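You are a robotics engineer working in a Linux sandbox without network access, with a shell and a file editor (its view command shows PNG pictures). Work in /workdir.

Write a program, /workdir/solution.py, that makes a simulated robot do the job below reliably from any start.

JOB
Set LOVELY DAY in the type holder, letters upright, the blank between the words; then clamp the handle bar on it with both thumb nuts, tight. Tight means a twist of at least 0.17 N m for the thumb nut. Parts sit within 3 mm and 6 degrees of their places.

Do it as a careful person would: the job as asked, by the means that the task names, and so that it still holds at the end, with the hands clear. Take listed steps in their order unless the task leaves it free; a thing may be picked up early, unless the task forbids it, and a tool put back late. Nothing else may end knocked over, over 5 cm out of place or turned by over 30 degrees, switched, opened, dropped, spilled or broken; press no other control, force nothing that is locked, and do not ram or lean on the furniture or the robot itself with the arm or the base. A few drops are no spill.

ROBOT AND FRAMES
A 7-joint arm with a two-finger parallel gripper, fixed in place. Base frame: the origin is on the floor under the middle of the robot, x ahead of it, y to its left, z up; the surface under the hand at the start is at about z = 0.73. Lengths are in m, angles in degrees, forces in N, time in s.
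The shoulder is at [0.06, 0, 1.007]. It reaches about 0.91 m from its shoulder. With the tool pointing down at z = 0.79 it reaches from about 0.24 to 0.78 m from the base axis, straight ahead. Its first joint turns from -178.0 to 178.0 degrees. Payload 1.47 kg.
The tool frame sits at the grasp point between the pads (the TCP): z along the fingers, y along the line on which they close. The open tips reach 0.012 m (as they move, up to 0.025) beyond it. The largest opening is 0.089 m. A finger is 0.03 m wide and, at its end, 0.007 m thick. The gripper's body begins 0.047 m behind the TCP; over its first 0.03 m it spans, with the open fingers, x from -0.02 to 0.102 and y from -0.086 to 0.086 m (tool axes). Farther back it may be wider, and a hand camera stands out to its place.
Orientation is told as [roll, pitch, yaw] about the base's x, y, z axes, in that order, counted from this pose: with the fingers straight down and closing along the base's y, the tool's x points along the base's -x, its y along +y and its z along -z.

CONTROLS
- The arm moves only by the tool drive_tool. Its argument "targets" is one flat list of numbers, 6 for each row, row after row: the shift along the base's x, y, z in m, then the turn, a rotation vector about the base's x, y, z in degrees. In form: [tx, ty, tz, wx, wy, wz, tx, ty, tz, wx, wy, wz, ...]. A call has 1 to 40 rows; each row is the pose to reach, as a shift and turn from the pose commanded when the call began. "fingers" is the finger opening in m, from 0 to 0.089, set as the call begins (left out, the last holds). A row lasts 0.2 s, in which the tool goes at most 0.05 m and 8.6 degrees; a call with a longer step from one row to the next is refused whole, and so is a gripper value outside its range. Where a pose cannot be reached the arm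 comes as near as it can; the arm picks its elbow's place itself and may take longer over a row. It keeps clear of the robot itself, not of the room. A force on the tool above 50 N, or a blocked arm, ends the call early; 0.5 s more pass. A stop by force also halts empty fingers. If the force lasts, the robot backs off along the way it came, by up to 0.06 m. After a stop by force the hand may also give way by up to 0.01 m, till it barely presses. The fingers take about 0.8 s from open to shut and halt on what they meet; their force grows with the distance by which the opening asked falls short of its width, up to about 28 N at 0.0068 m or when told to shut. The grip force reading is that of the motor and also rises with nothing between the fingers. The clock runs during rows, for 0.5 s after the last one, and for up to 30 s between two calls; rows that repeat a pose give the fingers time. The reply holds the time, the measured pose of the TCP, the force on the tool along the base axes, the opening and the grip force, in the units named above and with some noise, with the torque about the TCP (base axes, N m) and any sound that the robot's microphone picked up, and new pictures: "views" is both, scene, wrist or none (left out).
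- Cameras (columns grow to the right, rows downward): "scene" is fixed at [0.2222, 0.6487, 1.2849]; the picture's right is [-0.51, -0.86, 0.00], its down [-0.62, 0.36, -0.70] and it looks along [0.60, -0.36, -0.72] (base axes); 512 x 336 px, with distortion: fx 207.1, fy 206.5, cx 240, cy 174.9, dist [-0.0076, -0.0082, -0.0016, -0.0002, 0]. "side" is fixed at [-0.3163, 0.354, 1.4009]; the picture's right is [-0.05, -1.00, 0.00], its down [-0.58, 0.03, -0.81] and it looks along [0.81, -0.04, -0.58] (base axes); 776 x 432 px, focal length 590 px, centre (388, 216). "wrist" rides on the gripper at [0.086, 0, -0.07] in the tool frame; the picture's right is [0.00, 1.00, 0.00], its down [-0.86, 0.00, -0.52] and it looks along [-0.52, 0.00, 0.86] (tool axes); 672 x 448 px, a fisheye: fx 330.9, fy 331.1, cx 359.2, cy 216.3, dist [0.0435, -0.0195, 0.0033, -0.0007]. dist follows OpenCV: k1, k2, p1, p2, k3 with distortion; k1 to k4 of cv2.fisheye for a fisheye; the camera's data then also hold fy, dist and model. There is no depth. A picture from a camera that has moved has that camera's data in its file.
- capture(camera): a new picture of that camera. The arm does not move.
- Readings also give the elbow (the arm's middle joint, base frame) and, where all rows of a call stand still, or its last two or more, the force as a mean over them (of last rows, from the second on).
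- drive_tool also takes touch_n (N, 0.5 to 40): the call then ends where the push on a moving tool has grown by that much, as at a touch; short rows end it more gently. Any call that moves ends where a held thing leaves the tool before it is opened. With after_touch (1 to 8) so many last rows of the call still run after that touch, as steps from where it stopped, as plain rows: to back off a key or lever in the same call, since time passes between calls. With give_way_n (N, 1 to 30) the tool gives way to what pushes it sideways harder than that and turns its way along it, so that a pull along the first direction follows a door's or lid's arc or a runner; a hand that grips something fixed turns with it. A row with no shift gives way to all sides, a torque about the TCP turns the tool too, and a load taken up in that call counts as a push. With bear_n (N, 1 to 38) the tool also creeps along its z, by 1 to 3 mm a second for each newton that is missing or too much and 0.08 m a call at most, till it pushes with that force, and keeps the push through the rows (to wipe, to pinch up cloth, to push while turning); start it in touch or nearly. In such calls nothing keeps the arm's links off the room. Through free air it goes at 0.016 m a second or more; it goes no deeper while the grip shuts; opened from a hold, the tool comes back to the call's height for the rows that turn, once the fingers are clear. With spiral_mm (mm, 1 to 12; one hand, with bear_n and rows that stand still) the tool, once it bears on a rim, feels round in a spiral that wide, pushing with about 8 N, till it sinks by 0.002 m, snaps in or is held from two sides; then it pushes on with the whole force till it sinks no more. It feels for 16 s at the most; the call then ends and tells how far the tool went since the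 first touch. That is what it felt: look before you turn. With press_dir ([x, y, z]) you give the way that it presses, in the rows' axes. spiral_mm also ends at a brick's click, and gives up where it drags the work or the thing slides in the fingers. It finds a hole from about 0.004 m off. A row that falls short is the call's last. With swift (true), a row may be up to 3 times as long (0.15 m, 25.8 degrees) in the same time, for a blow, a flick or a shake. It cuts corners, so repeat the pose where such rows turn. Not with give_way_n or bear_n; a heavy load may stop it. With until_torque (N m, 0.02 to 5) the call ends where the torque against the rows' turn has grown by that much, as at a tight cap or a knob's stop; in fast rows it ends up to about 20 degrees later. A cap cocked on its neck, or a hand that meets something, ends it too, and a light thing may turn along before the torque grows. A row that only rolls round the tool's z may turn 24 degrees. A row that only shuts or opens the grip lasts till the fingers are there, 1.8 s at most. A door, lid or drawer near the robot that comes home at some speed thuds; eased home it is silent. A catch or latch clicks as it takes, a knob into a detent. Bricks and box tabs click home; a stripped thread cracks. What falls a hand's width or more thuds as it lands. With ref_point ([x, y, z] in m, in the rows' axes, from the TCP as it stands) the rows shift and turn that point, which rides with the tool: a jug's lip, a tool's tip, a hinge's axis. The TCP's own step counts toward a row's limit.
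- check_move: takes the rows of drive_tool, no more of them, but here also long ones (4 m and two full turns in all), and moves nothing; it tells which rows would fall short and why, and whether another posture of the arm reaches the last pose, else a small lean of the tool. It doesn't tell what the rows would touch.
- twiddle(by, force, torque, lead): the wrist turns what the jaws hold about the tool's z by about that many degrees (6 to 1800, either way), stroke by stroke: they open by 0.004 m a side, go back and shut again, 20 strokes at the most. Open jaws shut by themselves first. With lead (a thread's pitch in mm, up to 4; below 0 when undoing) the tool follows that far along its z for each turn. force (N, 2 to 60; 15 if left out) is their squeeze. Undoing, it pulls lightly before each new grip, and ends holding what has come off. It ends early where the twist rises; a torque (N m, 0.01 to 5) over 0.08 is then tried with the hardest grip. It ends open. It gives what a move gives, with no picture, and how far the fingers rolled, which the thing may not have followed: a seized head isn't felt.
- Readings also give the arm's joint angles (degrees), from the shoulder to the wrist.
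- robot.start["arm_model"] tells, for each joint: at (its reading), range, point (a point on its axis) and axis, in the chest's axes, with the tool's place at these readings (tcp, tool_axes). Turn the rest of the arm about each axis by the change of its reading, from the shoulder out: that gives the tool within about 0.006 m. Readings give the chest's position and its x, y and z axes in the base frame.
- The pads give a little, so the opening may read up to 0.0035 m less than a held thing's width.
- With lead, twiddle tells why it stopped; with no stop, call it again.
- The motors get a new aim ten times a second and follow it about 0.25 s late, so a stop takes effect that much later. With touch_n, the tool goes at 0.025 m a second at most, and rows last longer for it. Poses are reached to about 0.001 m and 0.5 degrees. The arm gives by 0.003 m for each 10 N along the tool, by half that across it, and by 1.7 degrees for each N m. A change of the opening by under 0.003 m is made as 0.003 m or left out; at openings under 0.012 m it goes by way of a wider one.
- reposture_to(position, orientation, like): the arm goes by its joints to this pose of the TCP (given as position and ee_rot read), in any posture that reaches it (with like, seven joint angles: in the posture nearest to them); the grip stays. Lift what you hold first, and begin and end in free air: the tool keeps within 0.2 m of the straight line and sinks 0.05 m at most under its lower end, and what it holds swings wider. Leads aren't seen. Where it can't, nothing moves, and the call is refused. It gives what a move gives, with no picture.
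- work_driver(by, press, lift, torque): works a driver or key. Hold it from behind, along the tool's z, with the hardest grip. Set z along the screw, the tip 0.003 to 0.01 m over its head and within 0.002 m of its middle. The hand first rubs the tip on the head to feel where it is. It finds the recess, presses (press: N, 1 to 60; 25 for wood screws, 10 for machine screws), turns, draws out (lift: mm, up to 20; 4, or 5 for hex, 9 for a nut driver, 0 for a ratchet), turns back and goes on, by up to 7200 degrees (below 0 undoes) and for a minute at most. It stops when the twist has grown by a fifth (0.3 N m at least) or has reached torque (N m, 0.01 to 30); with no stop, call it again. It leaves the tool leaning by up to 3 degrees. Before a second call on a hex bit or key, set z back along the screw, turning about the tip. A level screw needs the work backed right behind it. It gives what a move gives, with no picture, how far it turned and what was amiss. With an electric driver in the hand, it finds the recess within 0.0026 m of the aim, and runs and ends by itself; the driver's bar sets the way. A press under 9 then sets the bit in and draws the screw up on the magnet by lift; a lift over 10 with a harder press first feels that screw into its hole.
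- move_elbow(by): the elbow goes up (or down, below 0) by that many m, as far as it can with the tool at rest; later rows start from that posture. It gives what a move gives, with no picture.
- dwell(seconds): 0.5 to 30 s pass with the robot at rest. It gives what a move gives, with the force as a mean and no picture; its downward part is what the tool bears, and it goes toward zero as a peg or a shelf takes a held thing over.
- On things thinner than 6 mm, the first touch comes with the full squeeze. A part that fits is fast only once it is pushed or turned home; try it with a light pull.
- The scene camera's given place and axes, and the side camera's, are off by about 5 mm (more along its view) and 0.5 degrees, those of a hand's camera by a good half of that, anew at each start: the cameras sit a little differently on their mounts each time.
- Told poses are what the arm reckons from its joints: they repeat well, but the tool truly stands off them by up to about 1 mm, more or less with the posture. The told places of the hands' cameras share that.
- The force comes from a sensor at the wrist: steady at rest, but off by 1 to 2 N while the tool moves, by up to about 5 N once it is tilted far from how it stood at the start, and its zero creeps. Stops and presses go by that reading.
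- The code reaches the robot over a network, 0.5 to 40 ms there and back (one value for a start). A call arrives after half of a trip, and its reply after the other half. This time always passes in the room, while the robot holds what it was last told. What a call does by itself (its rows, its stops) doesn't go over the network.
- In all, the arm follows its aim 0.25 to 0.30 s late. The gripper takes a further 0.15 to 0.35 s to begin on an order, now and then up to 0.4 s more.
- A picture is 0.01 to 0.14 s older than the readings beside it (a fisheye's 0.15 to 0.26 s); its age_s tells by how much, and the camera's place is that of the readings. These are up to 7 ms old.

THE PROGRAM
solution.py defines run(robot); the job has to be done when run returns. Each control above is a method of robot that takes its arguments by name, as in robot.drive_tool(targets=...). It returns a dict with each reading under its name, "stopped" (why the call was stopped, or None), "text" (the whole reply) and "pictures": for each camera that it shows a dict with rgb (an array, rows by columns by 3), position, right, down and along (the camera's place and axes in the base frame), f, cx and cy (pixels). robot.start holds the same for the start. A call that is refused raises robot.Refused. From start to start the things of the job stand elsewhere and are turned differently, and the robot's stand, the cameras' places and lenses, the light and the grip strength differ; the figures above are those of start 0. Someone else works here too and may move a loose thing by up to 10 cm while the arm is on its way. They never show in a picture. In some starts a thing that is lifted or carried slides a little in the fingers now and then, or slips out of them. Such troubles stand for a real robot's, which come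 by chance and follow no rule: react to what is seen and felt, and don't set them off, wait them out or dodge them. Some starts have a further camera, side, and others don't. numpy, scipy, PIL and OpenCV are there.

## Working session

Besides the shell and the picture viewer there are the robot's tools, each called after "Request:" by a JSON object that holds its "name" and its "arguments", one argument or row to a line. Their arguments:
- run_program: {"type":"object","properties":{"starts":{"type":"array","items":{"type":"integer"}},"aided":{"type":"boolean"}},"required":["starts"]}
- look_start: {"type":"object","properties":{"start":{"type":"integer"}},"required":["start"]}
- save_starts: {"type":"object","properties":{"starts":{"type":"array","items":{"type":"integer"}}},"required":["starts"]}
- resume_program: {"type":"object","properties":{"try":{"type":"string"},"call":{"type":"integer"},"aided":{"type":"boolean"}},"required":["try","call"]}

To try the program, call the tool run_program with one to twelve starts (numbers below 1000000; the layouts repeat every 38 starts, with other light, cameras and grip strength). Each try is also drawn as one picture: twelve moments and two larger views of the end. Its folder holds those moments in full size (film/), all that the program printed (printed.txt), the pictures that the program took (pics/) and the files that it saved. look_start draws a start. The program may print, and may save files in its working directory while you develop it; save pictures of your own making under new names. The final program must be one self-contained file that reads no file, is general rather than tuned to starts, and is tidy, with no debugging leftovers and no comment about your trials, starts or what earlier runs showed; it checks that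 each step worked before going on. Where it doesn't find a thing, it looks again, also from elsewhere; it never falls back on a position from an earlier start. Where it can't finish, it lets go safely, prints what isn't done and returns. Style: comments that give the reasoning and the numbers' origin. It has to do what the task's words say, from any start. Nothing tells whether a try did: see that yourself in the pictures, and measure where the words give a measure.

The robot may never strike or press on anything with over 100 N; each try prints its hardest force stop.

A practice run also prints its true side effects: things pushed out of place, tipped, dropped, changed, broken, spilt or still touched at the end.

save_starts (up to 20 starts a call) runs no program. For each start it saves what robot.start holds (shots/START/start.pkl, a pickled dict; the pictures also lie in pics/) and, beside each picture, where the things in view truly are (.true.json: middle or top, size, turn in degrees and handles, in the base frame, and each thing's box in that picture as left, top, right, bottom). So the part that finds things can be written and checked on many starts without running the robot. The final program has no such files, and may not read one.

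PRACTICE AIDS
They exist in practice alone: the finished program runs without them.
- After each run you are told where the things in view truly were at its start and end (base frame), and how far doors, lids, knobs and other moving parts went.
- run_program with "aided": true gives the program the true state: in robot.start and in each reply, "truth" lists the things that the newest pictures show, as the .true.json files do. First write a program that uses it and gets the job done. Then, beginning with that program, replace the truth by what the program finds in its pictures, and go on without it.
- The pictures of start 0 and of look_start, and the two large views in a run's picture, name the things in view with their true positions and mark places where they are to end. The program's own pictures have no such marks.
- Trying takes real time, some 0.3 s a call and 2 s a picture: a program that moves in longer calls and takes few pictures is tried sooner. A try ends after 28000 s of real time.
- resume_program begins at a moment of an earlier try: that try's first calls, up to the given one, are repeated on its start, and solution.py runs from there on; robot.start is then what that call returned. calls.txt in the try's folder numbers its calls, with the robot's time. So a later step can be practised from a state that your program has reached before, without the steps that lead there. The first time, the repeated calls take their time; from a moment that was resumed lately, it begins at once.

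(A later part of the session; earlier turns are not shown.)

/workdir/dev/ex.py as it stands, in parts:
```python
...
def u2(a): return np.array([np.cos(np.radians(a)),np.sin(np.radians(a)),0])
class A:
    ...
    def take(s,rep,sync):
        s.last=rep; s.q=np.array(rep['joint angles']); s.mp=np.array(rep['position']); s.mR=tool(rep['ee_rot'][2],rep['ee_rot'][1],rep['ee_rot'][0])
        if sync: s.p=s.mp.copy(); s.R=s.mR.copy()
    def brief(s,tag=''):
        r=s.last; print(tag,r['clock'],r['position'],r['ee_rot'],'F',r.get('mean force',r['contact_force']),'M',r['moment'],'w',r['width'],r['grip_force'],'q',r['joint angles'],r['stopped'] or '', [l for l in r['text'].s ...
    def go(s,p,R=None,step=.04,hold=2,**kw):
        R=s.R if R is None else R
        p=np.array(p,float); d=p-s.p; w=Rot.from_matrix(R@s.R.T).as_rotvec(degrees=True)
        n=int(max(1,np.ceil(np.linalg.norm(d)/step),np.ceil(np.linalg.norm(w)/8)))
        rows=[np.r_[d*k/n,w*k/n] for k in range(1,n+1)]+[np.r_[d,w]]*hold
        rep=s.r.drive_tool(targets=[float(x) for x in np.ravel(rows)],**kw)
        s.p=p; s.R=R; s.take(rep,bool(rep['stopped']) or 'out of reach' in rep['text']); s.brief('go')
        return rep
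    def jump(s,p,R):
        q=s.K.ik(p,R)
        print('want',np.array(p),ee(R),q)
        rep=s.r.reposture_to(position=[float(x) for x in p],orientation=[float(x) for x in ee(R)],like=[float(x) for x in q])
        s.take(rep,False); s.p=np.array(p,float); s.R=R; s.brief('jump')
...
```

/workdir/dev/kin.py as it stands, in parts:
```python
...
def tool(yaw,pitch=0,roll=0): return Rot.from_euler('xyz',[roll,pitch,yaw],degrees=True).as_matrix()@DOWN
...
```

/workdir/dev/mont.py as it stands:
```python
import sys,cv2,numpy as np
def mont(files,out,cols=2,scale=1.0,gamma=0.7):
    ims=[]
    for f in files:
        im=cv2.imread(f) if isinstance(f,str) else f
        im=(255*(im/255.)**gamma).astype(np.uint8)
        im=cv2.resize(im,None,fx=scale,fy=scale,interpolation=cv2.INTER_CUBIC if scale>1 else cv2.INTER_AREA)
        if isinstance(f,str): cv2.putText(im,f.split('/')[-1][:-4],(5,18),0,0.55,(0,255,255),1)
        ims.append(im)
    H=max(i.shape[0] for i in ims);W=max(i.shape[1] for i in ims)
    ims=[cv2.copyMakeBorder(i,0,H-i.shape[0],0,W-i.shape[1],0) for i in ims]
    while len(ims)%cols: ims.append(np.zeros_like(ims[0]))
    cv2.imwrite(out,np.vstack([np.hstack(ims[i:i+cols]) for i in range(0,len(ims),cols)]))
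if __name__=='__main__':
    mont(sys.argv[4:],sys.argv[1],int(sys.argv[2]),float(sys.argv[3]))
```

Request:
{"name": "resume_program", "arguments": {
  "try": "009_start4",
  "call": 30,
  "aided": true
}}

```text
start 4: the program ran to its end; ended at 116 s after 38 calls; force stops 0; side effects: stamp bar is still touched; picture: runs/010_start4/film.png
truly, at the start (base frame, m): type holder middle [0.384, 0.346, 0.756], turned 5.0 degrees; letter block middle [0.126, 0.396, 0.747], turned 89.0 degrees; letter block middle [0.122, 0.625, 0.747], turned -96.0 degrees; letter block middle [0.265, 0.442, 0.747], turned 27.0 degrees; blank block middle [0.175, 0.489, 0.745], turned -84.0 degrees; letter block middle [0.204, 0.449, 0.747], turned 100.0 degrees; letter block middle [0.216, 0.527, 0.747], turned 152.0 degrees; letter block middle [0.163, 0.302, 0.747], turned 53.0 degrees; letter block middle [-0.077, 0.588, 0.747], turned -176.0 degrees; letter block middle [0.207, 0.642, 0.747], turned 163.0 degrees; letter block middle [0.132, 0.466, 0.747], turned 169.0 degrees; handle bar middle [0.267, 0.575, 0.757], turned 177.0 degrees; thumb nut middle [0.317, 0.463, 0.738], turned -106.0 degrees; thumb nut middle [0.487, 0.542, 0.738], turned 69.0 degrees; nut block middle [0.438, 0.465, 0.741], turned 0.0 degrees
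truly, at the end (base frame, m): type holder middle [0.384, 0.346, 0.756], turned 5.0 degrees; letter block middle [0.314, 0.34, 0.748], turned 5.0 degrees; letter block middle [0.122, 0.625, 0.747], turned -96.0 degrees; letter block middle [0.334, 0.342, 0.748], turned 5.0 degrees; blank block middle [0.175, 0.489, 0.745], turned -84.0 degrees; letter block middle [0.434, 0.35, 0.748], turned 5.0 degrees; letter block middle [0.473, 0.354, 0.748], turned 5.0 degrees; letter block middle [0.294, 0.338, 0.748], turned 5.0 degrees; letter block middle [-0.077, 0.588, 0.747], turned -176.0 degrees; letter block middle [0.207, 0.642, 0.747], turned 163.0 degrees; letter block middle [0.454, 0.352, 0.748], turned 5.0 degrees; handle bar middle [0.385, 0.346, 0.792], turned -175.0 degrees; thumb nut middle [0.317, 0.463, 0.738], turned -106.0 degrees; thumb nut middle [0.487, 0.542, 0.738], turned 69.0 degrees; nut block middle [0.438, 0.465, 0.741], turned 0.0 degrees; type rest middle [-0.037, 0.465, 0.739], turned 0.0 degrees
.7804] [0.0, -0.2, -174.9] F [-0.1, -0.2, 0.6] M [0.01, -0.02, 0.0] w 0.0199 25.1 q [39.0, 29.6, 1.3, 109.6, -0.8, 40.9, 35.7] stopped in row 9: the force on the tool changed by as much as was asked; the commanded pose now lies on the row's line, as far along as the tool got ["stopped in row 9: the force on the tool changed by as much as was asked; the commanded pose now lies on the row's line, as far along as the tool got"]
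go 100.9 [0.4783, 0.3544, 0.7804] [0.0, -0.2, -174.9] F [-0.04, -0.18, 0.35] M [0.03, 0.0, 0.0] w 0.03 0.1 q [39.0, 29.6, 1.3, 109.6, -0.8, 40.9, 35.7]  []
go 102.4 [0.4786, 0.3542, 0.8698] [0.0, -0.2, -175.0] F [-0.21, -0.2, 0.49] M [0.03, -0.01, -0.01] w 0.03 0.1 q [38.7, 20.8, 1.7, 106.4, -0.6, 52.9, 35.6]  []
want [0.267 0.575 0.87 ] [  0.   0. 177.] [70.6303 32.4559 -0.541  88.4588  0.3384 59.0869 73.    ]
jump 103.9 [0.2663, 0.5754, 0.8698] [0.1, 0.0, 177.1] F [0.2, -0.2, 0.6] M [0.04, 0.03, 0.0] w 0.03 0.0 q [70.0, 32.5, 0.4, 88.4, -0.2, 59.2, 73.3]  []
go 105.2 [0.2673, 0.575, 0.8696] [0.1, 0.0, 177.1] F [0.09, -0.2, 0.12] M [0.04, 0.01, 0.0] w 0.036 0.1 q [69.9, 32.5, 0.4, 88.3, -0.3, 59.2, 73.3]  []
go 106.5 [0.2671, 0.5748, 0.7911] [0.1, 0.0, 177.1] F [0.07, -0.09, -0.26] M [0.02, 0.0, -0.01] w 0.036 0.1 q [69.7, 38.9, 0.6, 91.7, -0.5, 49.5, 73.4]  []
go 108.0 [0.2672, 0.5748, 0.7913] [0.1, 0.0, 177.1] F [0.0, -0.11, 0.24] M [-0.02, 0.01, -0.01] w 0.0175 24.6 q [69.7, 38.9, 0.6, 91.6, -0.5, 49.6, 73.4]  []
go 109.6 [0.2673, 0.575, 0.8899] [0.1, 0.0, 177.1] F [-0.21, -0.1, -1.05] M [0.0, 0.01, 0.0] w 0.0175 25.1 q [69.4, 31.3, 1.0, 86.8, -0.6, 62.0, 73.5]  []
want [0.384 0.346 0.89 ] [   0.    0. -175.] [ 45.8248   6.13     1.087  123.0141  -0.1497  50.8571  42.    ]
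jump 111.2 [0.3838, 0.3457, 0.89] [0.0, -0.2, -175.4] F [0.1, 0.0, -1.2] M [0.0, 0.01, -0.01] w 0.0175 24.8 q [50.6, 6.1, -3.8, 123.0, 0.7, 51.0, 41.7]  []
go 112.5 [0.3842, 0.346, 0.8469] [0.0, -0.2, -174.9] F [0.21, -0.05, -1.39] M [0.05, 0.02, 0.0] w 0.0175 25.2 q [45.2, 10.4, 1.7, 125.5, -0.2, 44.3, 41.8]  []
go 115.7 [0.3845, 0.3463, 0.8258] [0.0, -0.1, -174.9] F [0.1, -0.1, 0.3] M [-0.01, -0.04, 0.0] w 0.0175 25.4 q [45.1, 12.8, 1.7, 126.3, -0.4, 41.0, 42.0] stopped in row 13: the force on the tool changed by as much as was asked; the commanded pose now lies on the row's line, as far along as the tool got ["stopped in row 13: the force on the tool changed by as much as was asked; the commanded pose now lies on the row's line, as far along as the tool got"]
```

```bash
cd /workdir; P=runs/010_start4/pics; ls $P | grep png | tr '\n' ' '; tail -1 runs/010_start4/calls.txt; python3 dev/mont.py pics/a.png 2 1 $(ls $P/*wrist.png | tail -4)
```

```text
039_wrist.png 080_wrist.png 082_wrist.png 084_scene.png 084_wrist.png 086_scene.png 086_wrist.png 087_scene.png 087_wrist.png 68 115.7 s drive_tool
```

View /workdir/pics/a.png

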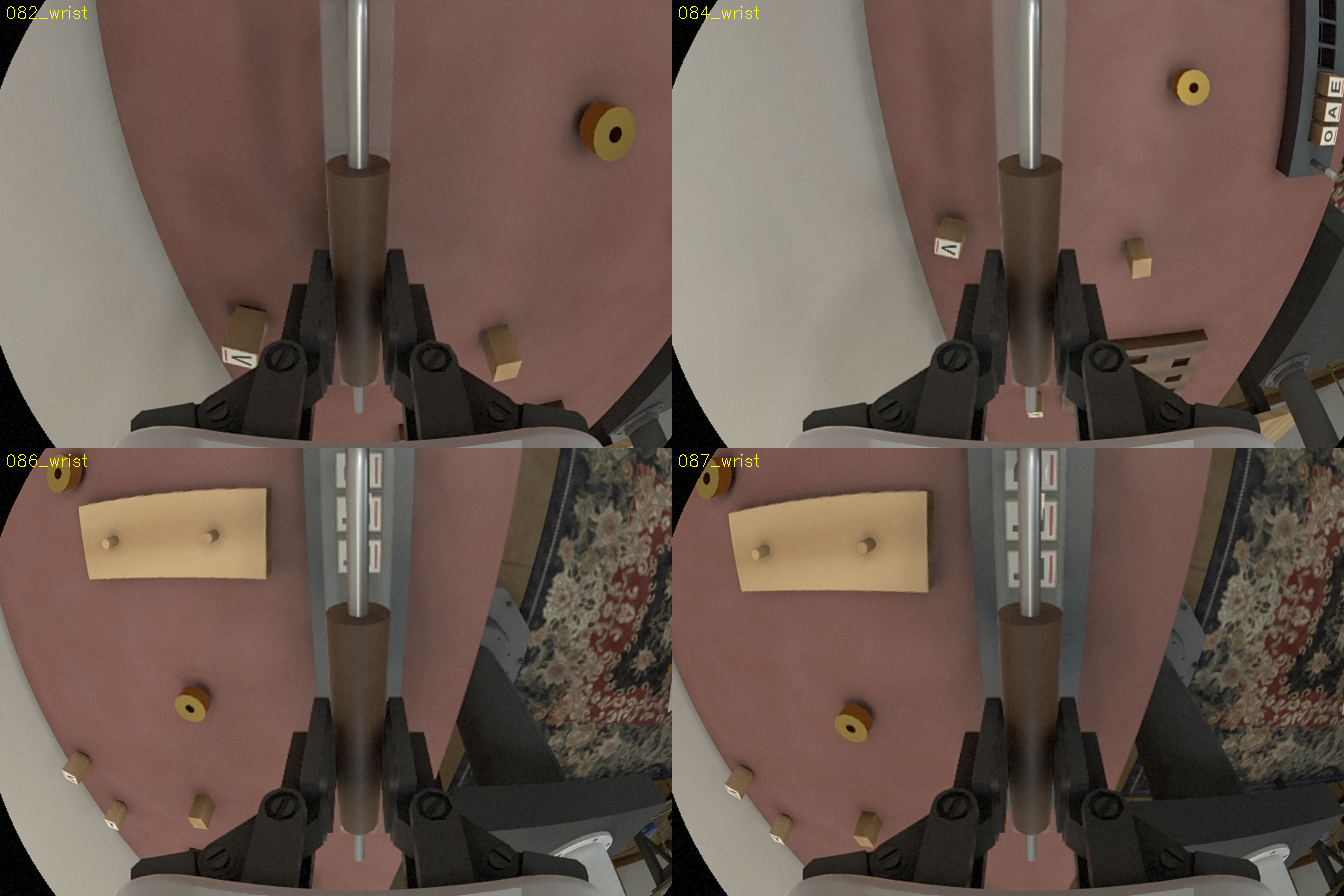

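```bash
cd /workdir
cat > solution.py <<'E'
import sys; sys.path.insert(0,'/workdir/dev')
from ex import *
def run(robot):
    a=A(robot); hp=np.array([.384,.346,0]); hy=5
    a.go(a.p,fingers=.04,hold=1); a.go(a.p+[0,0,.06])
    p=np.array([.317,.463,.747-.010+.025]); R=tool(185)
    a.jump([p[0],p[1],.87],R); a.go(p); a.go(p,fingers=0.0,hold=1,views='wrist'); a.go([p[0],p[1],.87],views='wrist')
    s=hp+.119*u2(hy)
    a.jump([s[0],s[1],.87],R); a.go([s[0],s[1],p[2]+.052+.006],views='both')
    a.go([s[0],s[1],p[2]+.038],step=.001,touch_n=3,views='both')
    a.go(a.p,hold=2,views='wrist')
E
```

```text
(no output)
```

Request:
{"name": "resume_program", "arguments": {
  "try": "010_start4",
  "call": 68,
  "aided": true
}}

```text
start 4: the program ran to its end; ended at 133 s after 10 calls; force stops 0; side effects: stamp nut is still touched; picture: runs/011_start4/film.png
truly, at the start (base frame, m): type holder middle [0.384, 0.346, 0.756], turned 5.0 degrees; letter block middle [0.126, 0.396, 0.747], turned 89.0 degrees; letter block middle [0.122, 0.625, 0.747], turned -96.0 degrees; letter block middle [0.265, 0.442, 0.747], turned 27.0 degrees; blank block middle [0.175, 0.489, 0.745], turned -84.0 degrees; letter block middle [0.204, 0.449, 0.747], turned 100.0 degrees; letter block middle [0.216, 0.527, 0.747], turned 152.0 degrees; letter block middle [0.163, 0.302, 0.747], turned 53.0 degrees; letter block middle [-0.077, 0.588, 0.747], turned -176.0 degrees; letter block middle [0.207, 0.642, 0.747], turned 163.0 degrees; letter block middle [0.132, 0.466, 0.747], turned 169.0 degrees; handle bar middle [0.267, 0.575, 0.757], turned 177.0 degrees; thumb nut middle [0.317, 0.463, 0.738], turned -106.0 degrees; thumb nut middle [0.487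, 0.542, 0.738], turned 69.0 degrees; nut block middle [0.438, 0.465, 0.741], turned 0.0 degrees
truly, at the end (base frame, m): type holder middle [0.384, 0.346, 0.756], turned 5.0 degrees; letter block middle [0.314, 0.34, 0.748], turned 5.0 degrees; letter block middle [0.122, 0.625, 0.747], turned -96.0 degrees; letter block middle [0.334, 0.342, 0.748], turned 5.0 degrees; blank block middle [0.175, 0.489, 0.745], turned -84.0 degrees; letter block middle [0.434, 0.35, 0.748], turned 5.0 degrees; letter block middle [0.473, 0.354, 0.748], turned 5.0 degrees; letter block middle [0.294, 0.338, 0.748], turned 5.0 degrees; letter block middle [-0.077, 0.588, 0.747], turned -176.0 degrees; letter block middle [0.207, 0.642, 0.747], turned 163.0 degrees; letter block middle [0.454, 0.352, 0.748], turned 5.0 degrees; handle bar middle [0.384, 0.346, 0.792], turned -175.0 degrees; thumb nut middle [0.502, 0.357, 0.79], turned -107.0 degrees; thumb nut middle [0.487, 0.542, 0.738], turned 69.0 degrees; nut block middle [0.438, 0.465, 0.741], turned 0.0 degrees
go 117.2 [0.3845, 0.3466, 0.826] [0.0, -0.1, -174.9] F [0.03, -0.06, 0.35] M [0.0, -0.03, 0.0] w 0.04 0.1 q [45.1, 12.8, 1.7, 126.3, -0.4, 41.0, 42.0]  []
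go 118.5 [0.3839, 0.3459, 0.8862] [0.0, -0.1, -174.9] F [-0.28, -0.21, 0.5] M [0.0, -0.01, -0.01] w 0.04 0.1 q [44.8, 6.5, 2.1, 123.2, -0.2, 50.4, 41.9]  []
want [0.317 0.463 0.87 ] [   0.    0. -175.] [ 60.874   17.4726   0.1054 111.3075  -0.0406  51.22    56.    ]
jump 120.3 [0.3178, 0.4622, 0.87] [0.0, -0.1, -174.9] F [-0.1, -0.1, 0.2] M [0.03, -0.02, 0.0] w 0.04 0.0 q [59.7, 17.4, 1.2, 111.4, -0.4, 51.2, 56.0]  []
go 122.6 [0.3171, 0.4632, 0.762] [-0.1, -0.1, -174.8] F [0.05, 0.07, 0.09] M [0.02, 0.01, -0.01] w 0.04 0.1 q [59.5, 29.0, 1.5, 114.5, -1.0, 36.5, 56.4]  []
go 124.1 [0.3171, 0.4632, 0.7619] [0.0, -0.1, -174.8] F [0.13, -0.05, 0.25] M [0.01, 0.02, 0.0] w 0.0232 25.2 q [59.5, 29.0, 1.5, 114.5, -1.0, 36.5, 56.5]  []
go 125.6 [0.3173, 0.4631, 0.8705] [0.0, -0.1, -174.9] F [-0.01, -0.1, 0.15] M [0.03, 0.01, 0.01] w 0.0232 25.3 q [58.9, 17.4, 2.2, 111.2, -0.8, 51.4, 56.4]  []
want [0.5025 0.3564 0.87  ] [   0.    0. -175.] [ 38.4635  24.2966   0.4452 101.2118  -0.225   54.4924  34.    ]
jump 127.6 [0.5018, 0.3574, 0.8708] [0.0, -0.1, -174.9] F [0.5, -0.2, -0.2] M [0.04, 0.07, -0.01] w 0.0232 24.7 q [38.8, 24.3, 0.2, 101.0, 0.0, 54.8, 33.9]  []
go 129.6 [0.5029, 0.3569, 0.8205] [0.0, -0.2, -174.9] F [0.16, -0.1, -0.37] M [0.03, 0.0, 0.0] w 0.0232 25.0 q [38.5, 28.7, 0.3, 103.3, -0.1, 48.2, 33.8]  []
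go 132.3 [0.5022, 0.3569, 0.8128] [0.0, -0.2, -174.9] F [0.1, -0.1, -0.1] M [0.01, 0.01, 0.0] w 0.0232 25.0 q [38.5, 29.4, 0.4, 103.6, -0.1, 47.2, 33.8] stopped in row 11: the force on the tool changed by as much as was asked; the commanded pose now lies on the row's line, as far along as the tool got ["stopped in row 11: the force on the tool changed by as much as was asked; the commanded pose now lies on the row's line, as far along as the tool got"]
go 133.5 [0.5022, 0.357, 0.8131] [0.0, -0.2, -174.9] F [-0.13, -0.17, -0.15] M [0.02, 0.01, 0.0] w 0.0232 24.6 q [38.5, 29.4, 0.4, 103.6, -0.1, 47.2, 33.8]  []
```

```bash
cd /workdir; tail -1 runs/011_start4/calls.txt; cat > solution.py <<'E'
import sys; sys.path.insert(0,'/workdir/dev')
from ex import *
def run(robot):
    a=A(robot)
    a.go(a.p,tool(185+25),views='wrist')
    for i in range(4):
        r=robot.twiddle(by=50,lead=1.0,torque=.25); a.take(r,True); a.brief('tw')
        r=robot.capture(camera='wrist'); print([ (t['centre'],t['yaw'],t['tilt']) for t in r['truth'] if t['name'] in('thumb nut','type holder')])
        a.go(a.p,tool(185+25))
E
```

```text
78 133.5 s drive_tool
```

Request:
{"name": "resume_program", "arguments": {
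  "try": "011_start4",
  "call": 78,
  "aided": true
}}

```text
start 4: the program ran to its end; ended at 169 s after 13 calls; force stops 0; side effects: none; picture: runs/012_start4/film.png
truly, at the start (base frame, m): type holder middle [0.384, 0.346, 0.756], turned 5.0 degrees; letter block middle [0.126, 0.396, 0.747], turned 89.0 degrees; letter block middle [0.122, 0.625, 0.747], turned -96.0 degrees; letter block middle [0.265, 0.442, 0.747], turned 27.0 degrees; blank block middle [0.175, 0.489, 0.745], turned -84.0 degrees; letter block middle [0.204, 0.449, 0.747], turned 100.0 degrees; letter block middle [0.216, 0.527, 0.747], turned 152.0 degrees; letter block middle [0.163, 0.302, 0.747], turned 53.0 degrees; letter block middle [-0.077, 0.588, 0.747], turned -176.0 degrees; letter block middle [0.207, 0.642, 0.747], turned 163.0 degrees; letter block middle [0.132, 0.466, 0.747], turned 169.0 degrees; handle bar middle [0.267, 0.575, 0.757], turned 177.0 degrees; thumb nut middle [0.317, 0.463, 0.738], turned -106.0 degrees; thumb nut middle [0.487, 0.542, 0.738], turned 69.0 degrees; nut block middle [0.438, 0.465, 0.741], turned 0.0 degrees
truly, at the end (base frame, m): type holder middle [0.384, 0.346, 0.756], turned 5.0 degrees; letter block middle [0.314, 0.34, 0.748], turned 5.0 degrees; letter block middle [0.122, 0.625, 0.747], turned -96.0 degrees; letter block middle [0.335, 0.342, 0.748], turned 5.0 degrees; blank block middle [0.175, 0.489, 0.745], turned -84.0 degrees; letter block middle [0.434, 0.35, 0.748], turned 5.0 degrees; letter block middle [0.473, 0.354, 0.748], turned 5.0 degrees; letter block middle [0.295, 0.338, 0.748], turned 5.0 degrees; letter block middle [-0.077, 0.588, 0.747], turned -176.0 degrees;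 letter block middle [0.207, 0.642, 0.747], turned 163.0 degrees; letter block middle [0.454, 0.352, 0.748], turned 5.0 degrees; handle bar middle [0.385, 0.346, 0.792], turned -175.0 degrees; thumb nut middle [0.502, 0.356, 0.787], turned 70.0 degrees; thumb nut middle [0.487, 0.542, 0.738], turned 69.0 degrees; nut block middle [0.438, 0.465, 0.741], turned 0.0 degrees
go 135.2 [0.5025, 0.3566, 0.8135] [0.1, 0.2, -150.2] F [-0.07, 0.01, -0.11] M [0.01, 0.0, 0.0] w 0.0232 25.0 q [34.6, 29.2, 4.9, 104.0, -3.5, 46.7, 11.4]  []
tw 141.0 [0.5024, 0.3567, 0.813] [-0.1, 0.1, 159.7] F [0.03, -0.11, 0.04] M [0.03, 0.0, 0.0] w 0.0355 0.0 q [42.3, 29.2, -3.9, 103.9, 2.5, 46.8, 57.6]  ['fingers rolled: 50.0', 'strokes: 1']
[([0.384, 0.346, 0.756], 5.0, 0), ([0.502, 0.356, 0.787], -141.0, 0), ([0.487, 0.542, 0.738], 69.0, 0)]
go 143.3 [0.5023, 0.3568, 0.8132] [0.1, 0.2, -150.0] F [0.06, -0.08, 0.27] M [0.02, 0.02, 0.0] w 0.0355 0.1 q [34.0, 29.3, 5.5, 103.9, -3.9, 46.8, 11.5]  []
tw 149.3 [0.5023, 0.3565, 0.813] [0.1, 0.1, 160.4] F [-0.12, -0.13, 0.2] M [0.03, -0.03, 0.0] w 0.0376 0.1 q [41.8, 29.3, -3.2, 103.7, 2.0, 47.1, 57.2]  ['fingers rolled: 50.0', 'strokes: 1']
[([0.384, 0.346, 0.756], 5.0, 0), ([0.502, 0.356, 0.787], 170.0, 0), ([0.487, 0.542, 0.738], 69.0, 0)]
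go 151.7 [0.5025, 0.357, 0.8134] [-0.2, 0.1, -150.4] F [0.0, -0.14, 0.11] M [0.03, -0.01, 0.0] w 0.0376 0.1 q [33.4, 29.3, 6.1, 103.8, -3.8, 46.9, 11.8]  []
tw 158.0 [0.5024, 0.3561, 0.8133] [-0.2, -0.2, 159.8] F [0.08, -0.07, -0.02] M [0.01, 0.01, -0.01] w 0.0379 0.0 q [41.1, 29.2, -2.6, 103.9, 2.1, 46.9, 57.5]  ['fingers rolled: 50.0', 'strokes: 1']
[([0.384, 0.346, 0.756], 5.0, 0), ([0.502, 0.356, 0.787], 120.0, 0), ([0.487, 0.542, 0.738], 69.0, 0)]
go 160.4 [0.5019, 0.3562, 0.8133] [0.1, 0.1, -150.0] F [0.13, -0.06, -0.06] M [0.01, 0.0, -0.01] w 0.0379 0.0 q [33.1, 29.3, 6.5, 103.9, -4.5, 47.0, 11.9]  []
tw 166.7 [0.5019, 0.3565, 0.813] [0.1, 0.1, 160.1] F [-0.15, 0.33, 0.19] M [-0.04, -0.01, 0.01] w 0.0379 0.0 q [41.0, 29.3, -2.3, 103.8, 1.3, 47.0, 58.0]  ['fingers rolled: 50.0', 'strokes: 1']
[([0.384, 0.346, 0.756], 5.0, 0), ([0.502, 0.356, 0.787], 70.0, 0), ([0.487, 0.542, 0.738], 69.0, 0)]
go 169.1 [0.5022, 0.357, 0.8133] [0.3, 0.1, -150.1] F [0.18, -0.07, 0.13] M [0.01, 0.02, 0.0] w 0.0379 0.1 q [32.8, 29.4, 6.9, 103.7, -5.0, 47.1, 12.4]  []
```

```bash
cd /workdir; tail -1 runs/012_start4/calls.txt; cat > solution.py <<'E'
import sys; sys.path.insert(0,'/workdir/dev')
from ex import *
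def run(robot):
    a=A(robot); a.brief=lambda t='':None
    xy=a.p[:2].copy(); z=a.p[2]; n=0
    for i in range(90):
        r=robot.twiddle(by=52,lead=1.0,torque=.25); a.take(r,True)
        extra=[l for l in r['text'].split('\n') if l.split(':')[0] not in ('clock','position','ee_rot','contact_force','mean force','moment','width','grip_force','joint angles','elbow','chest position','chest axes',"joints allow a turn about the tool's z of")]
        odd=len(extra)>2 or r['stopped']
        if i%7==0 or odd:
            c=robot.capture(camera='wrist'); t=[ (t['centre'],t['yaw'],t['tilt']) for t in c['truth'] if t['name'] in('thumb nut','type holder')]
            print(i,r['clock'],r['position'],r['ee_rot'],extra,t[:2])
            z=t[1][0][2]+.0085-.010+.025
        if odd:
            n+=1
            if n==2: break
        a.go([*xy,z],tool(185+26),hold=1)
    print(r)
E
```

```text
91 169.1 s drive_tool
```

Request:
{"name": "resume_program", "arguments": {
  "try": "012_start4",
  "call": 91,
  "aided": true
}}

```text
start 4: the program ran to its end; ended at 736 s after 138 calls; force stops 0; side effects: none; picture: runs/013_start4/film.png
truly, at the start (base frame, m): type holder middle [0.384, 0.346, 0.756], turned 5.0 degrees; letter block middle [0.126, 0.396, 0.747], turned 89.0 degrees; letter block middle [0.122, 0.625, 0.747], turned -96.0 degrees; letter block middle [0.265, 0.442, 0.747], turned 27.0 degrees; blank block middle [0.175, 0.489, 0.745], turned -84.0 degrees; letter block middle [0.204, 0.449, 0.747], turned 100.0 degrees; letter block middle [0.216, 0.527, 0.747], turned 152.0 degrees; letter block middle [0.163, 0.302, 0.747], turned 53.0 degrees; letter block middle [-0.077, 0.588, 0.747], turned -176.0 degrees; letter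 block middle [0.207, 0.642, 0.747], turned 163.0 degrees; letter block middle [0.132, 0.466, 0.747], turned 169.0 degrees; handle bar middle [0.267, 0.575, 0.757], turned 177.0 degrees; thumb nut middle [0.317, 0.463, 0.738], turned -106.0 degrees; thumb nut middle [0.487, 0.542, 0.738], turned 69.0 degrees; nut block middle [0.438, 0.465, 0.741], turned 0.0 degrees
truly, at the end (base frame, m): type holder middle [0.384, 0.347, 0.756], turned 5.0 degrees; letter block middle [0.315, 0.34, 0.748], turned 5.0 degrees; letter block middle [0.122, 0.625, 0.747], turned -96.0 degrees; letter block middle [0.335, 0.342, 0.748], turned 5.0 degrees; blank block middle [0.175, 0.489, 0.745], turned -84.0 degrees; letter block middle [0.434, 0.351, 0.748], turned 5.0 degrees; letter block middle [0.295, 0.338, 0.748], turned 5.0 degrees; letter block middle [-0.077, 0.588, 0.747], turned -176.0 degrees; letter block middle [0.207, 0.642, 0.747], turned 163.0 degrees; letter block middle [0.454, 0.353, 0.748], turned 5.0 degrees; handle bar middle [0.39, 0.361, 0.809], turned 179.0 degrees; thumb nut middle [0.502, 0.357, 0.779], turned 131.0 degrees; thumb nut middle [0.487, 0.542, 0.738], turned 69.0 degrees; nut block middle [0.438, 0.465, 0.741], turned 0.0 degrees
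 -0.4], 'mean force': [0.35, 0.13, -0.31], 'moment': [-0.02, 0.04, 0.01], 'width': 0.036, 'grip_force': 0.0, 'joint angles': [31.1, 30.6, 8.9, 103.9, -6.3, 46.1, 30.4], 'elbow': [0.222, 0.1072, 1.233], 'chest position': [-0.0, -0.0001, 1.0072], 'chest axes': [[1.0, 0.0, 0.0], [0.0, 1.0, 0.0], [0.0, 0.0, 1.0]], 'fingers rolled': 10.0, 'strokes': 2, 'truth': [{'name': 'type holder', 'centre': [0.384, 0.347, 0.756], 'size': [0.264, 0.052, 0.052], 'yaw': 5.0, 'tilt': 0, 'foot_top_z': [0.73, 0.782]}, {'name': 'letter block', 'centre': [0.315, 0.34, 0.748], 'size': [0.016, 0.02, 0.034], 'yaw': 5.0, 'tilt': 0, 'foot_top_z': [0.731, 0.764]}, {'name': 'letter block', 'centre': [0.122, 0.625, 0.747], 'size': [0.016, 0.02, 0.034], 'yaw': -96.0, 'tilt': 0, 'foot_top_z': [0.73, 0.763]}, {'name': 'letter block', 'centre': [0.335, 0.342, 0.748], 'size': [0.016, 0.02, 0.034], 'yaw': 5.0, 'tilt': 0, 'foot_top_z': [0.731, 0.764]}, {'name': 'blank block', 'centre': [0.175, 0.489, 0.745], 'size': [0.016, 0.02, 0.03], 'yaw': -84.0, 'tilt': 0, 'foot_top_z': [0.73, 0.76]}, {'name': 'letter block', 'centre': [0.434, 0.351, 0.748], 'size': [0.016, 0.02, 0.034], 'yaw': 5.0, 'tilt': 0, 'foot_top_z': [0.731, 0.764]}, {'name': 'letter block', 'centre': [0.473, 0.355, 0.748], 'size': [0.016, 0.02, 0.034], 'yaw': 5.0, 'tilt': 2, 'foot_top_z': [0.731, 0.765]}, {'name': 'letter block', 'centre': [0.295, 0.338, 0.748], 'size': [0.016, 0.02, 0.034], 'yaw': 5.0, 'tilt': 0, 'foot_top_z': [0.731, 0.764]}, {'name': 'letter block', 'centre': [-0.077, 0.588, 0.747], 'size': [0.016, 0.02, 0.034], 'yaw': -176.0, 'tilt': 0, 'foot_top_z': [0.73, 0.763]}, {'name': 'letter block', 'centre': [0.207, 0.642, 0.747], 'size': [0.016, 0.02, 0.034], 'yaw': 163.0, 'tilt': 0, 'foot_top_z': [0.73, 0.763]}, {'name': 'letter block',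 'centre': [0.454, 0.353, 0.748], 'size': [0.016, 0.02, 0.034], 'yaw': 5.0, 'tilt': 0, 'foot_top_z': [0.731, 0.764]}, {'name': 'handle bar', 'centre': [0.39, 0.361, 0.809], 'size': [0.264, 0.026, 0.055], 'yaw': 179.0, 'tilt': 11, 'foot_top_z': [0.758, 0.86]}, {'name': 'thumb nut', 'centre': [0.502, 0.357, 0.779], 'size': [0.025, 0.025, 0.017], 'yaw': 131.0, 'tilt': 0, 'foot_top_z': [0.77, 0.787]}, {'name': 'thumb nut', 'centre': [0.487, 0.542, 0.738], 'size': [0.025, 0.025, 0.017], 'yaw': 69.0, 'tilt': 0, 'foot_top_z': [0.73, 0.747]}, {'name': 'nut block', 'centre': [0.438, 0.465, 0.741], 'size': [0.05, 0.13, 0.022], 'yaw': 0.0, 'tilt': 0, 'foot_top_z': [0.73, 0.752]}], 'pictures': {}}
```

```bash
cd /workdir; cut -c1-330 runs/013_start4/printed.txt | head -20; P=runs/013_start4/pics; python3 dev/mont.py pics/a.png 2 1 $(ls $P/*wrist.png | tail -4)
```

```text
0 175.7 [0.5024, 0.3565, 0.813] [0.1, 0.2, 158.0] ['fingers rolled: 52.0', 'strokes: 1'] [([0.384, 0.346, 0.756], 5.0, 0), ([0.502, 0.356, 0.786], 18.0, 0)]
7 237.3 [0.5023, 0.357, 0.8093] [0.0, 0.0, 159.1] ['fingers rolled: 52.0', 'strokes: 1'] [([0.384, 0.346, 0.756], 5.0, 0), ([0.502, 0.357, 0.785], 47.0, 0)]
14 298.3 [0.5022, 0.3573, 0.8089] [-0.1, 0.0, 158.9] ['fingers rolled: 52.0', 'strokes: 1'] [([0.384, 0.347, 0.756], 5.0, 0), ([0.502, 0.357, 0.785], 92.0, 0)]
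21 358.4 [0.5022, 0.3571, 0.8083] [0.0, -0.2, 158.9] ['fingers rolled: 52.0', 'strokes: 1'] [([0.384, 0.346, 0.756], 5.0, 0), ([0.502, 0.357, 0.784], 136.0, 0)]
28 418.8 [0.5021, 0.3571, 0.8071] [0.1, -0.1, 158.8] ['fingers rolled: 52.0', 'strokes: 1'] [([0.384, 0.346, 0.756], 5.0, 0), ([0.502, 0.357, 0.783], -179.0, 0)]
35 480.4 [0.5029, 0.357, 0.8059] [0.2, -0.2, 158.9] ['fingers rolled: 52.0', 'strokes: 1'] [([0.384, 0.346, 0.756], 5.0, 0), ([0.502, 0.357, 0.782], -134.0, 0)]
42 541.2 [0.5022, 0.3571, 0.8057] [0.1, 0.1, 159.3] ['fingers rolled: 52.0', 'strokes: 1'] [([0.384, 0.346, 0.756], 5.0, 0), ([0.502, 0.357, 0.781], -88.0, 0)]
49 602.8 [0.5016, 0.3576, 0.8039] [0.1, 0.0, 158.9] ['fingers rolled: 52.0', 'strokes: 1'] [([0.384, 0.347, 0.756], 5.0, 0), ([0.502, 0.357, 0.78], -45.0, 0)]
56 664.6 [0.5023, 0.3571, 0.8035] [0.0, -0.2, 159.0] ['fingers rolled: 52.0', 'strokes: 1'] [([0.384, 0.346, 0.756], 5.0, 0), ([0.502, 0.357, 0.779], 1.0, 0)]
61 713.5 [0.5018, 0.3573, 0.8028] [0.0, -0.1, -165.6] ['fingers rolled: 10.0', 'strokes: 2', 'stopped: the twist at the wrist rose to the torque asked for'] [([0.384, 0.346, 0.756], 5.0, 0), ([0.502, 0.357, 0.779], 179.0, 0)]
63 735.7 [0.5017, 0.3572, 0.8027] [0.1, -0.1, -167.3] ['fingers rolled: 10.0', 'strokes: 2', 'stopped: the twist at the wrist rose to the torque asked for'] [([0.384, 0.347, 0.756], 5.0, 0), ([0.502, 0.357, 0.779], 131.0, 0)]
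{'stopped': 'the twist at the wrist rose to the torque asked for', 'text': 'clock: 735.7\nposition: [0.5017, 0.3572, 0.8027]\nee_rot: [0.1, -0.1, -167.3]\ncontact_force: [0.4, 0.2, -0.4]\nmean force: [0.35, 0.13, -0.31]\nmoment: [-0.02, 0.04, 0.01]\nwidth: 0.036\ngrip_force: 0.0\njoint angles: [31.1, 30.6, 8.9, 103.9, -6.3, 46.1
```

View /workdir/runs/013_start4/film.png

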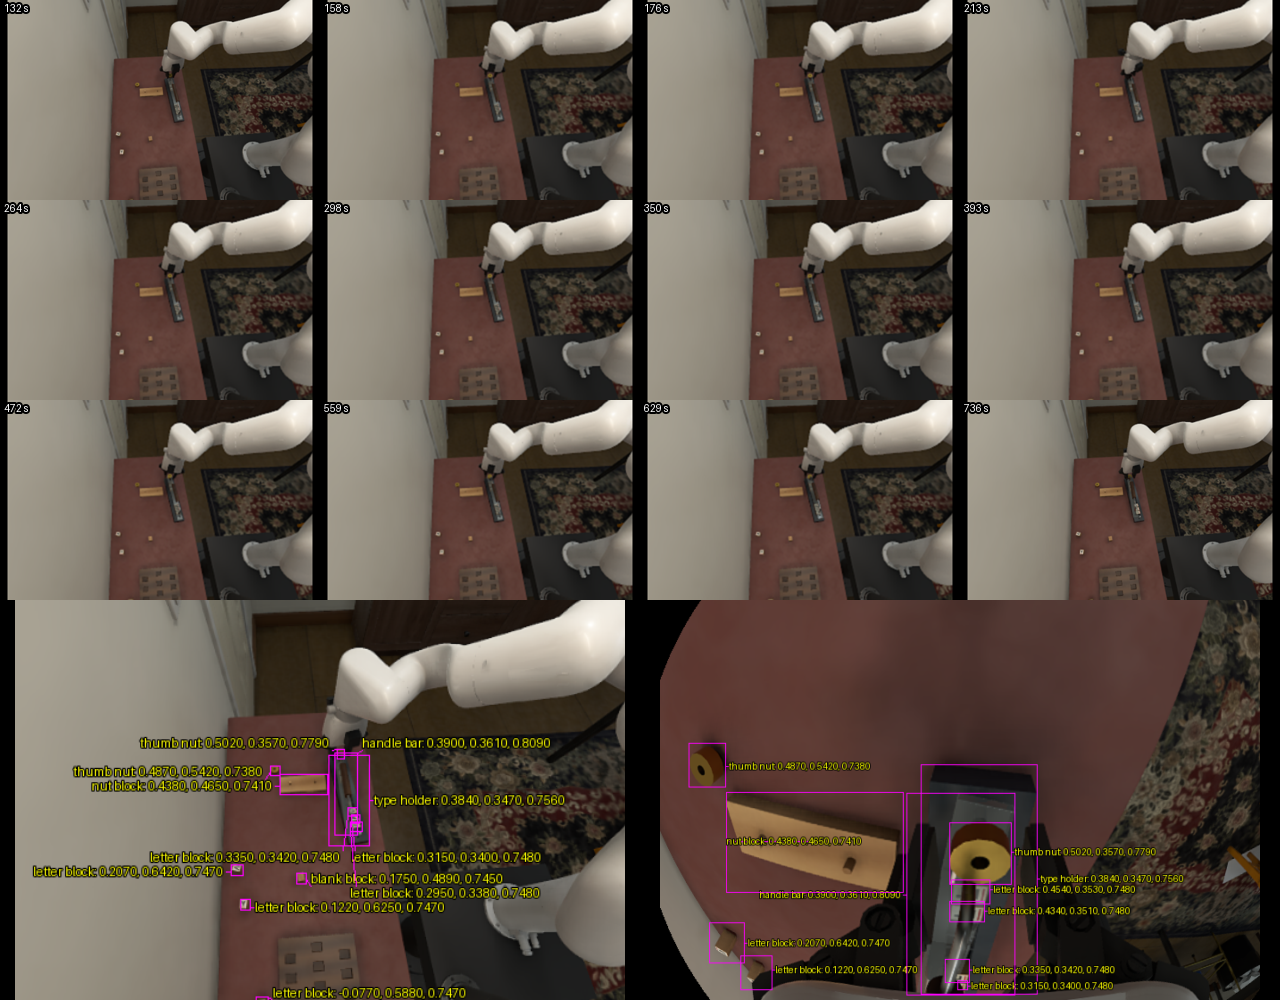

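```bash
cd /workdir; P=runs/013_start4/pics; ls $P/*wrist.png | tr '\n' ' '; python3 dev/mont.py pics/a.png 3 0.7 $(ls $P/*wrist.png | tail -6); ls runs/013_start4; ls -la --time-style=full-iso runs/009_start4/pics | head -8;  ls -la --time-style=full-iso runs/009_start4/pics | tail -3; ls -la --time-style=full-iso $P | awk '{print $7,$9}' | grep png
```

```text
runs/013_start4/pics/126_wrist.png runs/013_start4/pics/145_wrist.png runs/013_start4/pics/164_wrist.png runs/013_start4/pics/182_wrist.png runs/013_start4/pics/200_wrist.png runs/013_start4/pics/217_wrist.png runs/013_start4/pics/234_wrist.png runs/013_start4/pics/251_wrist.png runs/013_start4/pics/268_wrist.png runs/013_start4/pics/280_wrist.png runs/013_start4/pics/285_wrist.png calls.txt
film
film.png
pics
printed.txt
solution.py
total 5812
drwxr-xr-x 2 agent agent   4096 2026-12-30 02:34:10.906984084 +0000 .
drwxr-xr-x 4 agent agent   4096 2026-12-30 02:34:18.650661353 +0000 ..
-rw-r--r-- 1 agent agent    279 1970-01-01 00:00:00.000000000 +0000 000_scene.json
-rw-r--r-- 1 agent agent 220957 1970-01-01 00:00:00.000000000 +0000 000_scene.png
-rw-r--r-- 1 agent agent    196 1970-01-01 00:00:00.000000000 +0000 000_side.json
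-rw-r--r-- 1 agent agent 426890 1970-01-01 00:00:00.000000000 +0000 000_side.png
-rw-r--r-- 1 agent agent    267 1970-01-01 00:00:00.000000000 +0000 000_wrist.json
-rw-r--r-- 1 agent agent 394821 1970-01-01 00:00:00.000000000 +0000 035_wrist.png
-rw-r--r-- 1 agent agent    276 1970-01-01 00:00:00.000000000 +0000 038_wrist.json
-rw-r--r-- 1 agent agent 402876 1970-01-01 00:00:00.000000000 +0000 038_wrist.png
00:00:00.000000000 126_wrist.png
00:00:00.000000000 145_wrist.png
00:00:00.000000000 164_wrist.png
00:00:00.000000000 182_wrist.png
00:00:00.000000000 200_wrist.png
00:00:00.000000000 217_wrist.png
00:00:00.000000000 234_wrist.png
00:00:00.000000000 251_wrist.png
00:00:00.000000000 268_wrist.png
00:00:00.000000000 280_wrist.png
00:00:00.000000000 285_wrist.png
```

View /workdir/pics/a.png

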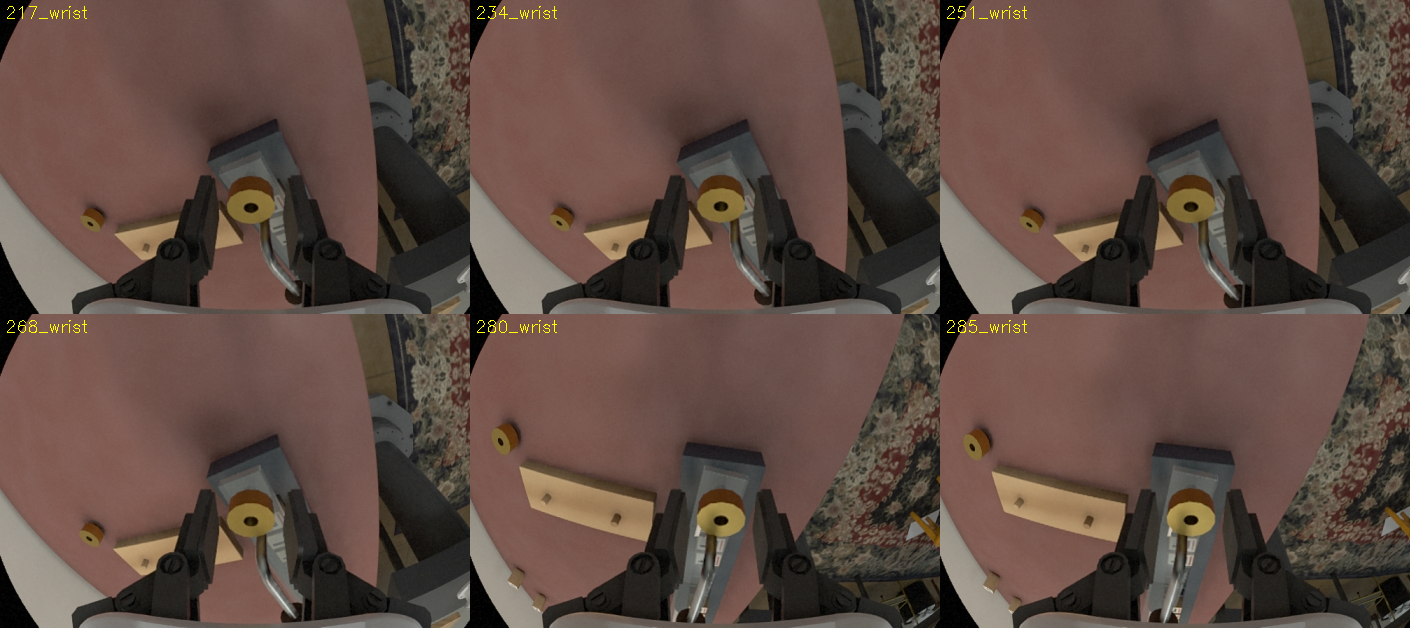

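```bash
cd /workdir
cat > solution.py <<'E'
import sys; sys.path.insert(0,'/workdir/dev')
from ex import *
def run(robot):
    a=A(robot); brief=a.brief; a.brief=lambda t='':None
    hp=np.array([.384,.346,0]); hy=5
    def truth(tag):
        c=robot.capture(camera='wrist'); print(tag,a.last['clock'],[(t['name'][0],t['centre'],t['yaw'],t['tilt']) for t in c['truth'] if t['name'] in('thumb nut','type holder','handle bar')])
    c=a.p.copy()
    a.go(a.p,fingers=.034,hold=1); truth('released')
    off=.009; half=47
    def pose(th,z): return np.r_[(c+off*u2(hy+th))[:2],z],tool(185+th)
    def swing(t0,t1,z,n,**kw):
        rows=[np.zeros(6)]
        for k in range(1,n+1):
            th=t0+(t1-t0)*k/n; p,R=pose(th,z); rows.append(np.r_[p-a.p,0,0,th-t0])
        r=robot.drive_tool(targets=[float(x) for x in np.ravel(rows)],**kw); a.p=p; a.R=R; a.take(r,bool(r['stopped']))
        return r
    z=.7955-.009+.025
    a.go(*pose(half,z))
    for i in range(17):
        z-=.00025
        r=swing(half,-half,z,4,fingers=0.0,swift=True)
        if i%4==0: brief('shut')
        r=swing(-half,half,z,4,fingers=.031,swift=True)
        if i%4==0: brief('open'); truth(i)
E
```

```text
(no output)
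```

Request:
{"name": "resume_program", "arguments": {
  "try": "011_start4",
  "call": 78,
  "aided": true
}}

```text
start 4: the program ran to its end; ended at 206 s after 42 calls; force stops 0; side effects: none; picture: runs/014_start4/film.png
truly, at the start (base frame, m): type holder middle [0.384, 0.346, 0.756], turned 5.0 degrees; letter block middle [0.126, 0.396, 0.747], turned 89.0 degrees; letter block middle [0.122, 0.625, 0.747], turned -96.0 degrees; letter block middle [0.265, 0.442, 0.747], turned 27.0 degrees; blank block middle [0.175, 0.489, 0.745], turned -84.0 degrees; letter block middle [0.204, 0.449, 0.747], turned 100.0 degrees; letter block middle [0.216, 0.527, 0.747], turned 152.0 degrees; letter block middle [0.163, 0.302, 0.747], turned 53.0 degrees; letter block middle [-0.077, 0.588, 0.747], turned -176.0 degrees; letter block middle [0.207, 0.642, 0.747], turned 163.0 degrees; letter block middle [0.132, 0.466, 0.747], turned 169.0 degrees; handle bar middle [0.267, 0.575, 0.757], turned 177.0 degrees; thumb nut middle [0.317, 0.463, 0.738], turned -106.0 degrees; thumb nut middle [0.487, 0.542, 0.738], turned 69.0 degrees; nut block middle [0.438, 0.465, 0.741], turned 0.0 degrees
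truly, at the end (base frame, m): type holder middle [0.384, 0.346, 0.756], turned 5.0 degrees; letter block middle [0.315, 0.34, 0.748], turned 5.0 degrees; letter block middle [0.122, 0.625, 0.747], turned -96.0 degrees; letter block middle [0.335, 0.342, 0.748], turned 5.0 degrees; blank block middle [0.175, 0.489, 0.745], turned -84.0 degrees; letter block middle [0.434, 0.35, 0.748], turned 5.0 degrees; letter block middle [0.474, 0.354, 0.748], turned 5.0 degrees; letter block middle [0.295, 0.338, 0.748], turned 5.0 degrees; letter block middle [-0.077, 0.588, 0.747], turned -176.0 degrees; letter block middle [0.207, 0.642, 0.747], turned 163.0 degrees; letter block middle [0.454, 0.352, 0.748], turned 5.0 degrees; handle bar middle [0.385, 0.347, 0.792], turned -175.0 degrees; thumb nut middle [0.502, 0.357, 0.783], turned 161.0 degrees; thumb nut middle [0.487, 0.542, 0.738], turned 69.0 degrees; nut block middle [0.438, 0.465, 0.741], turned 0.0 degrees
5.0, 0), ('t', [0.502, 0.357, 0.787], -97.0, 0), ('t', [0.487, 0.542, 0.738], 69.0, 0)]
shut 139.0 [0.5094, 0.35, 0.8115] [-0.2, 0.3, 137.9] F [0.6, -1.2, 0.2] M [-0.02, 0.03, -0.01] w 0.0232 25.1 q [45.1, 29.7, -8.0, 103.8, 5.2, 46.6, 76.7]  []
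open 140.9 [0.5083, 0.3633, 0.8114] [0.1, 0.0, -127.8] F [0.1, -0.3, 0.1] M [0.04, 0.01, -0.01] w 0.0312 0.1 q [30.2, 31.3, 10.2, 101.3, -7.3, 48.0, -8.4]  []
0 140.9 [('t', [0.384, 0.346, 0.756], 5.0, 0), ('h', [0.385, 0.346, 0.792], -175.0, 0), ('t', [0.502, 0.357, 0.787], 161.0, 0), ('t', [0.487, 0.542, 0.738], 69.0, 0)]
shut 154.8 [0.509, 0.3502, 0.8109] [-0.1, 0.0, 137.9] F [-0.6, -0.4, 0.7] M [0.04, 0.03, -0.02] w 0.0232 25.1 q [45.1, 29.8, -8.0, 103.6, 5.5, 46.8, 76.5]  []
open 156.7 [0.5076, 0.3633, 0.8107] [0.2, 0.2, -128.1] F [0.1, -0.1, 0.0] M [0.03, 0.01, -0.01] w 0.0304 0.1 q [30.3, 31.2, 10.0, 101.8, -7.2, 47.5, -8.1]  []
4 156.7 [('t', [0.384, 0.346, 0.756], 5.0, 0), ('h', [0.385, 0.346, 0.792], -175.0, 0), ('t', [0.502, 0.357, 0.786], 161.0, 0), ('t', [0.487, 0.542, 0.738], 69.0, 0)]
shut 171.0 [0.5083, 0.3509, 0.8097] [0.0, 0.3, 137.7] F [-2.3, 1.1, 0.1] M [0.05, 0.01, 0.02] w 0.0232 24.8 q [45.5, 30.0, -8.2, 103.7, 5.2, 46.6, 77.0]  []
open 173.1 [0.5077, 0.3634, 0.8098] [0.0, 0.4, -128.2] F [0.1, 0.1, 0.1] M [0.0, 0.0, 0.0] w 0.0304 0.1 q [30.2, 31.2, 10.1, 102.0, -7.0, 47.0, -8.3]  []
8 173.1 [('t', [0.384, 0.346, 0.756], 5.0, 0), ('h', [0.385, 0.347, 0.792], -175.0, 0), ('t', [0.502, 0.357, 0.785], 161.0, 0), ('t', [0.487, 0.542, 0.738], 69.0, 0)]
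shut 187.8 [0.5082, 0.3509, 0.8085] [0.0, 0.1, 137.7] F [-3.0, 2.3, 0.0] M [0.13, 0.03, 0.02] w 0.0232 25.0 q [45.8, 30.2, -8.7, 103.6, 5.8, 46.6, 76.6]  []
open 189.7 [0.5082, 0.3633, 0.8093] [0.0, 0.2, -128.1] F [0.0, 0.1, -0.5] M [-0.01, 0.0, 0.0] w 0.0304 0.1 q [30.6, 31.4, 9.6, 101.6, -6.8, 47.3, -8.5]  []
12 189.7 [('t', [0.384, 0.346, 0.756], 5.0, 0), ('h', [0.385, 0.346, 0.792], -175.0, 0), ('t', [0.502, 0.357, 0.784], 160.0, 0), ('t', [0.487, 0.542, 0.738], 69.0, 0)]
shut 203.5 [0.5083, 0.3509, 0.8078] [-0.2, 0.1, 137.6] F [-1.9, 2.6, -0.1] M [0.15, -0.03, 0.02] w 0.0232 25.1 q [45.7, 30.2, -8.6, 103.8, 5.9, 46.3, 76.6]  []
open 205.6 [0.5085, 0.3626, 0.808] [0.2, 0.0, -127.9] F [0.4, 0.2, -0.2] M [-0.01, 0.04, 0.0] w 0.0304 0.1 q [30.6, 31.5, 9.6, 101.6, -7.1, 47.4, -8.5]  []
16 205.6 [('t', [0.384, 0.346, 0.756], 5.0, 0), ('h', [0.385, 0.347, 0.792], -175.0, 0), ('t', [0.502, 0.357, 0.783], 161.0, 0), ('t', [0.487, 0.542, 0.738], 69.0, 0)]
```

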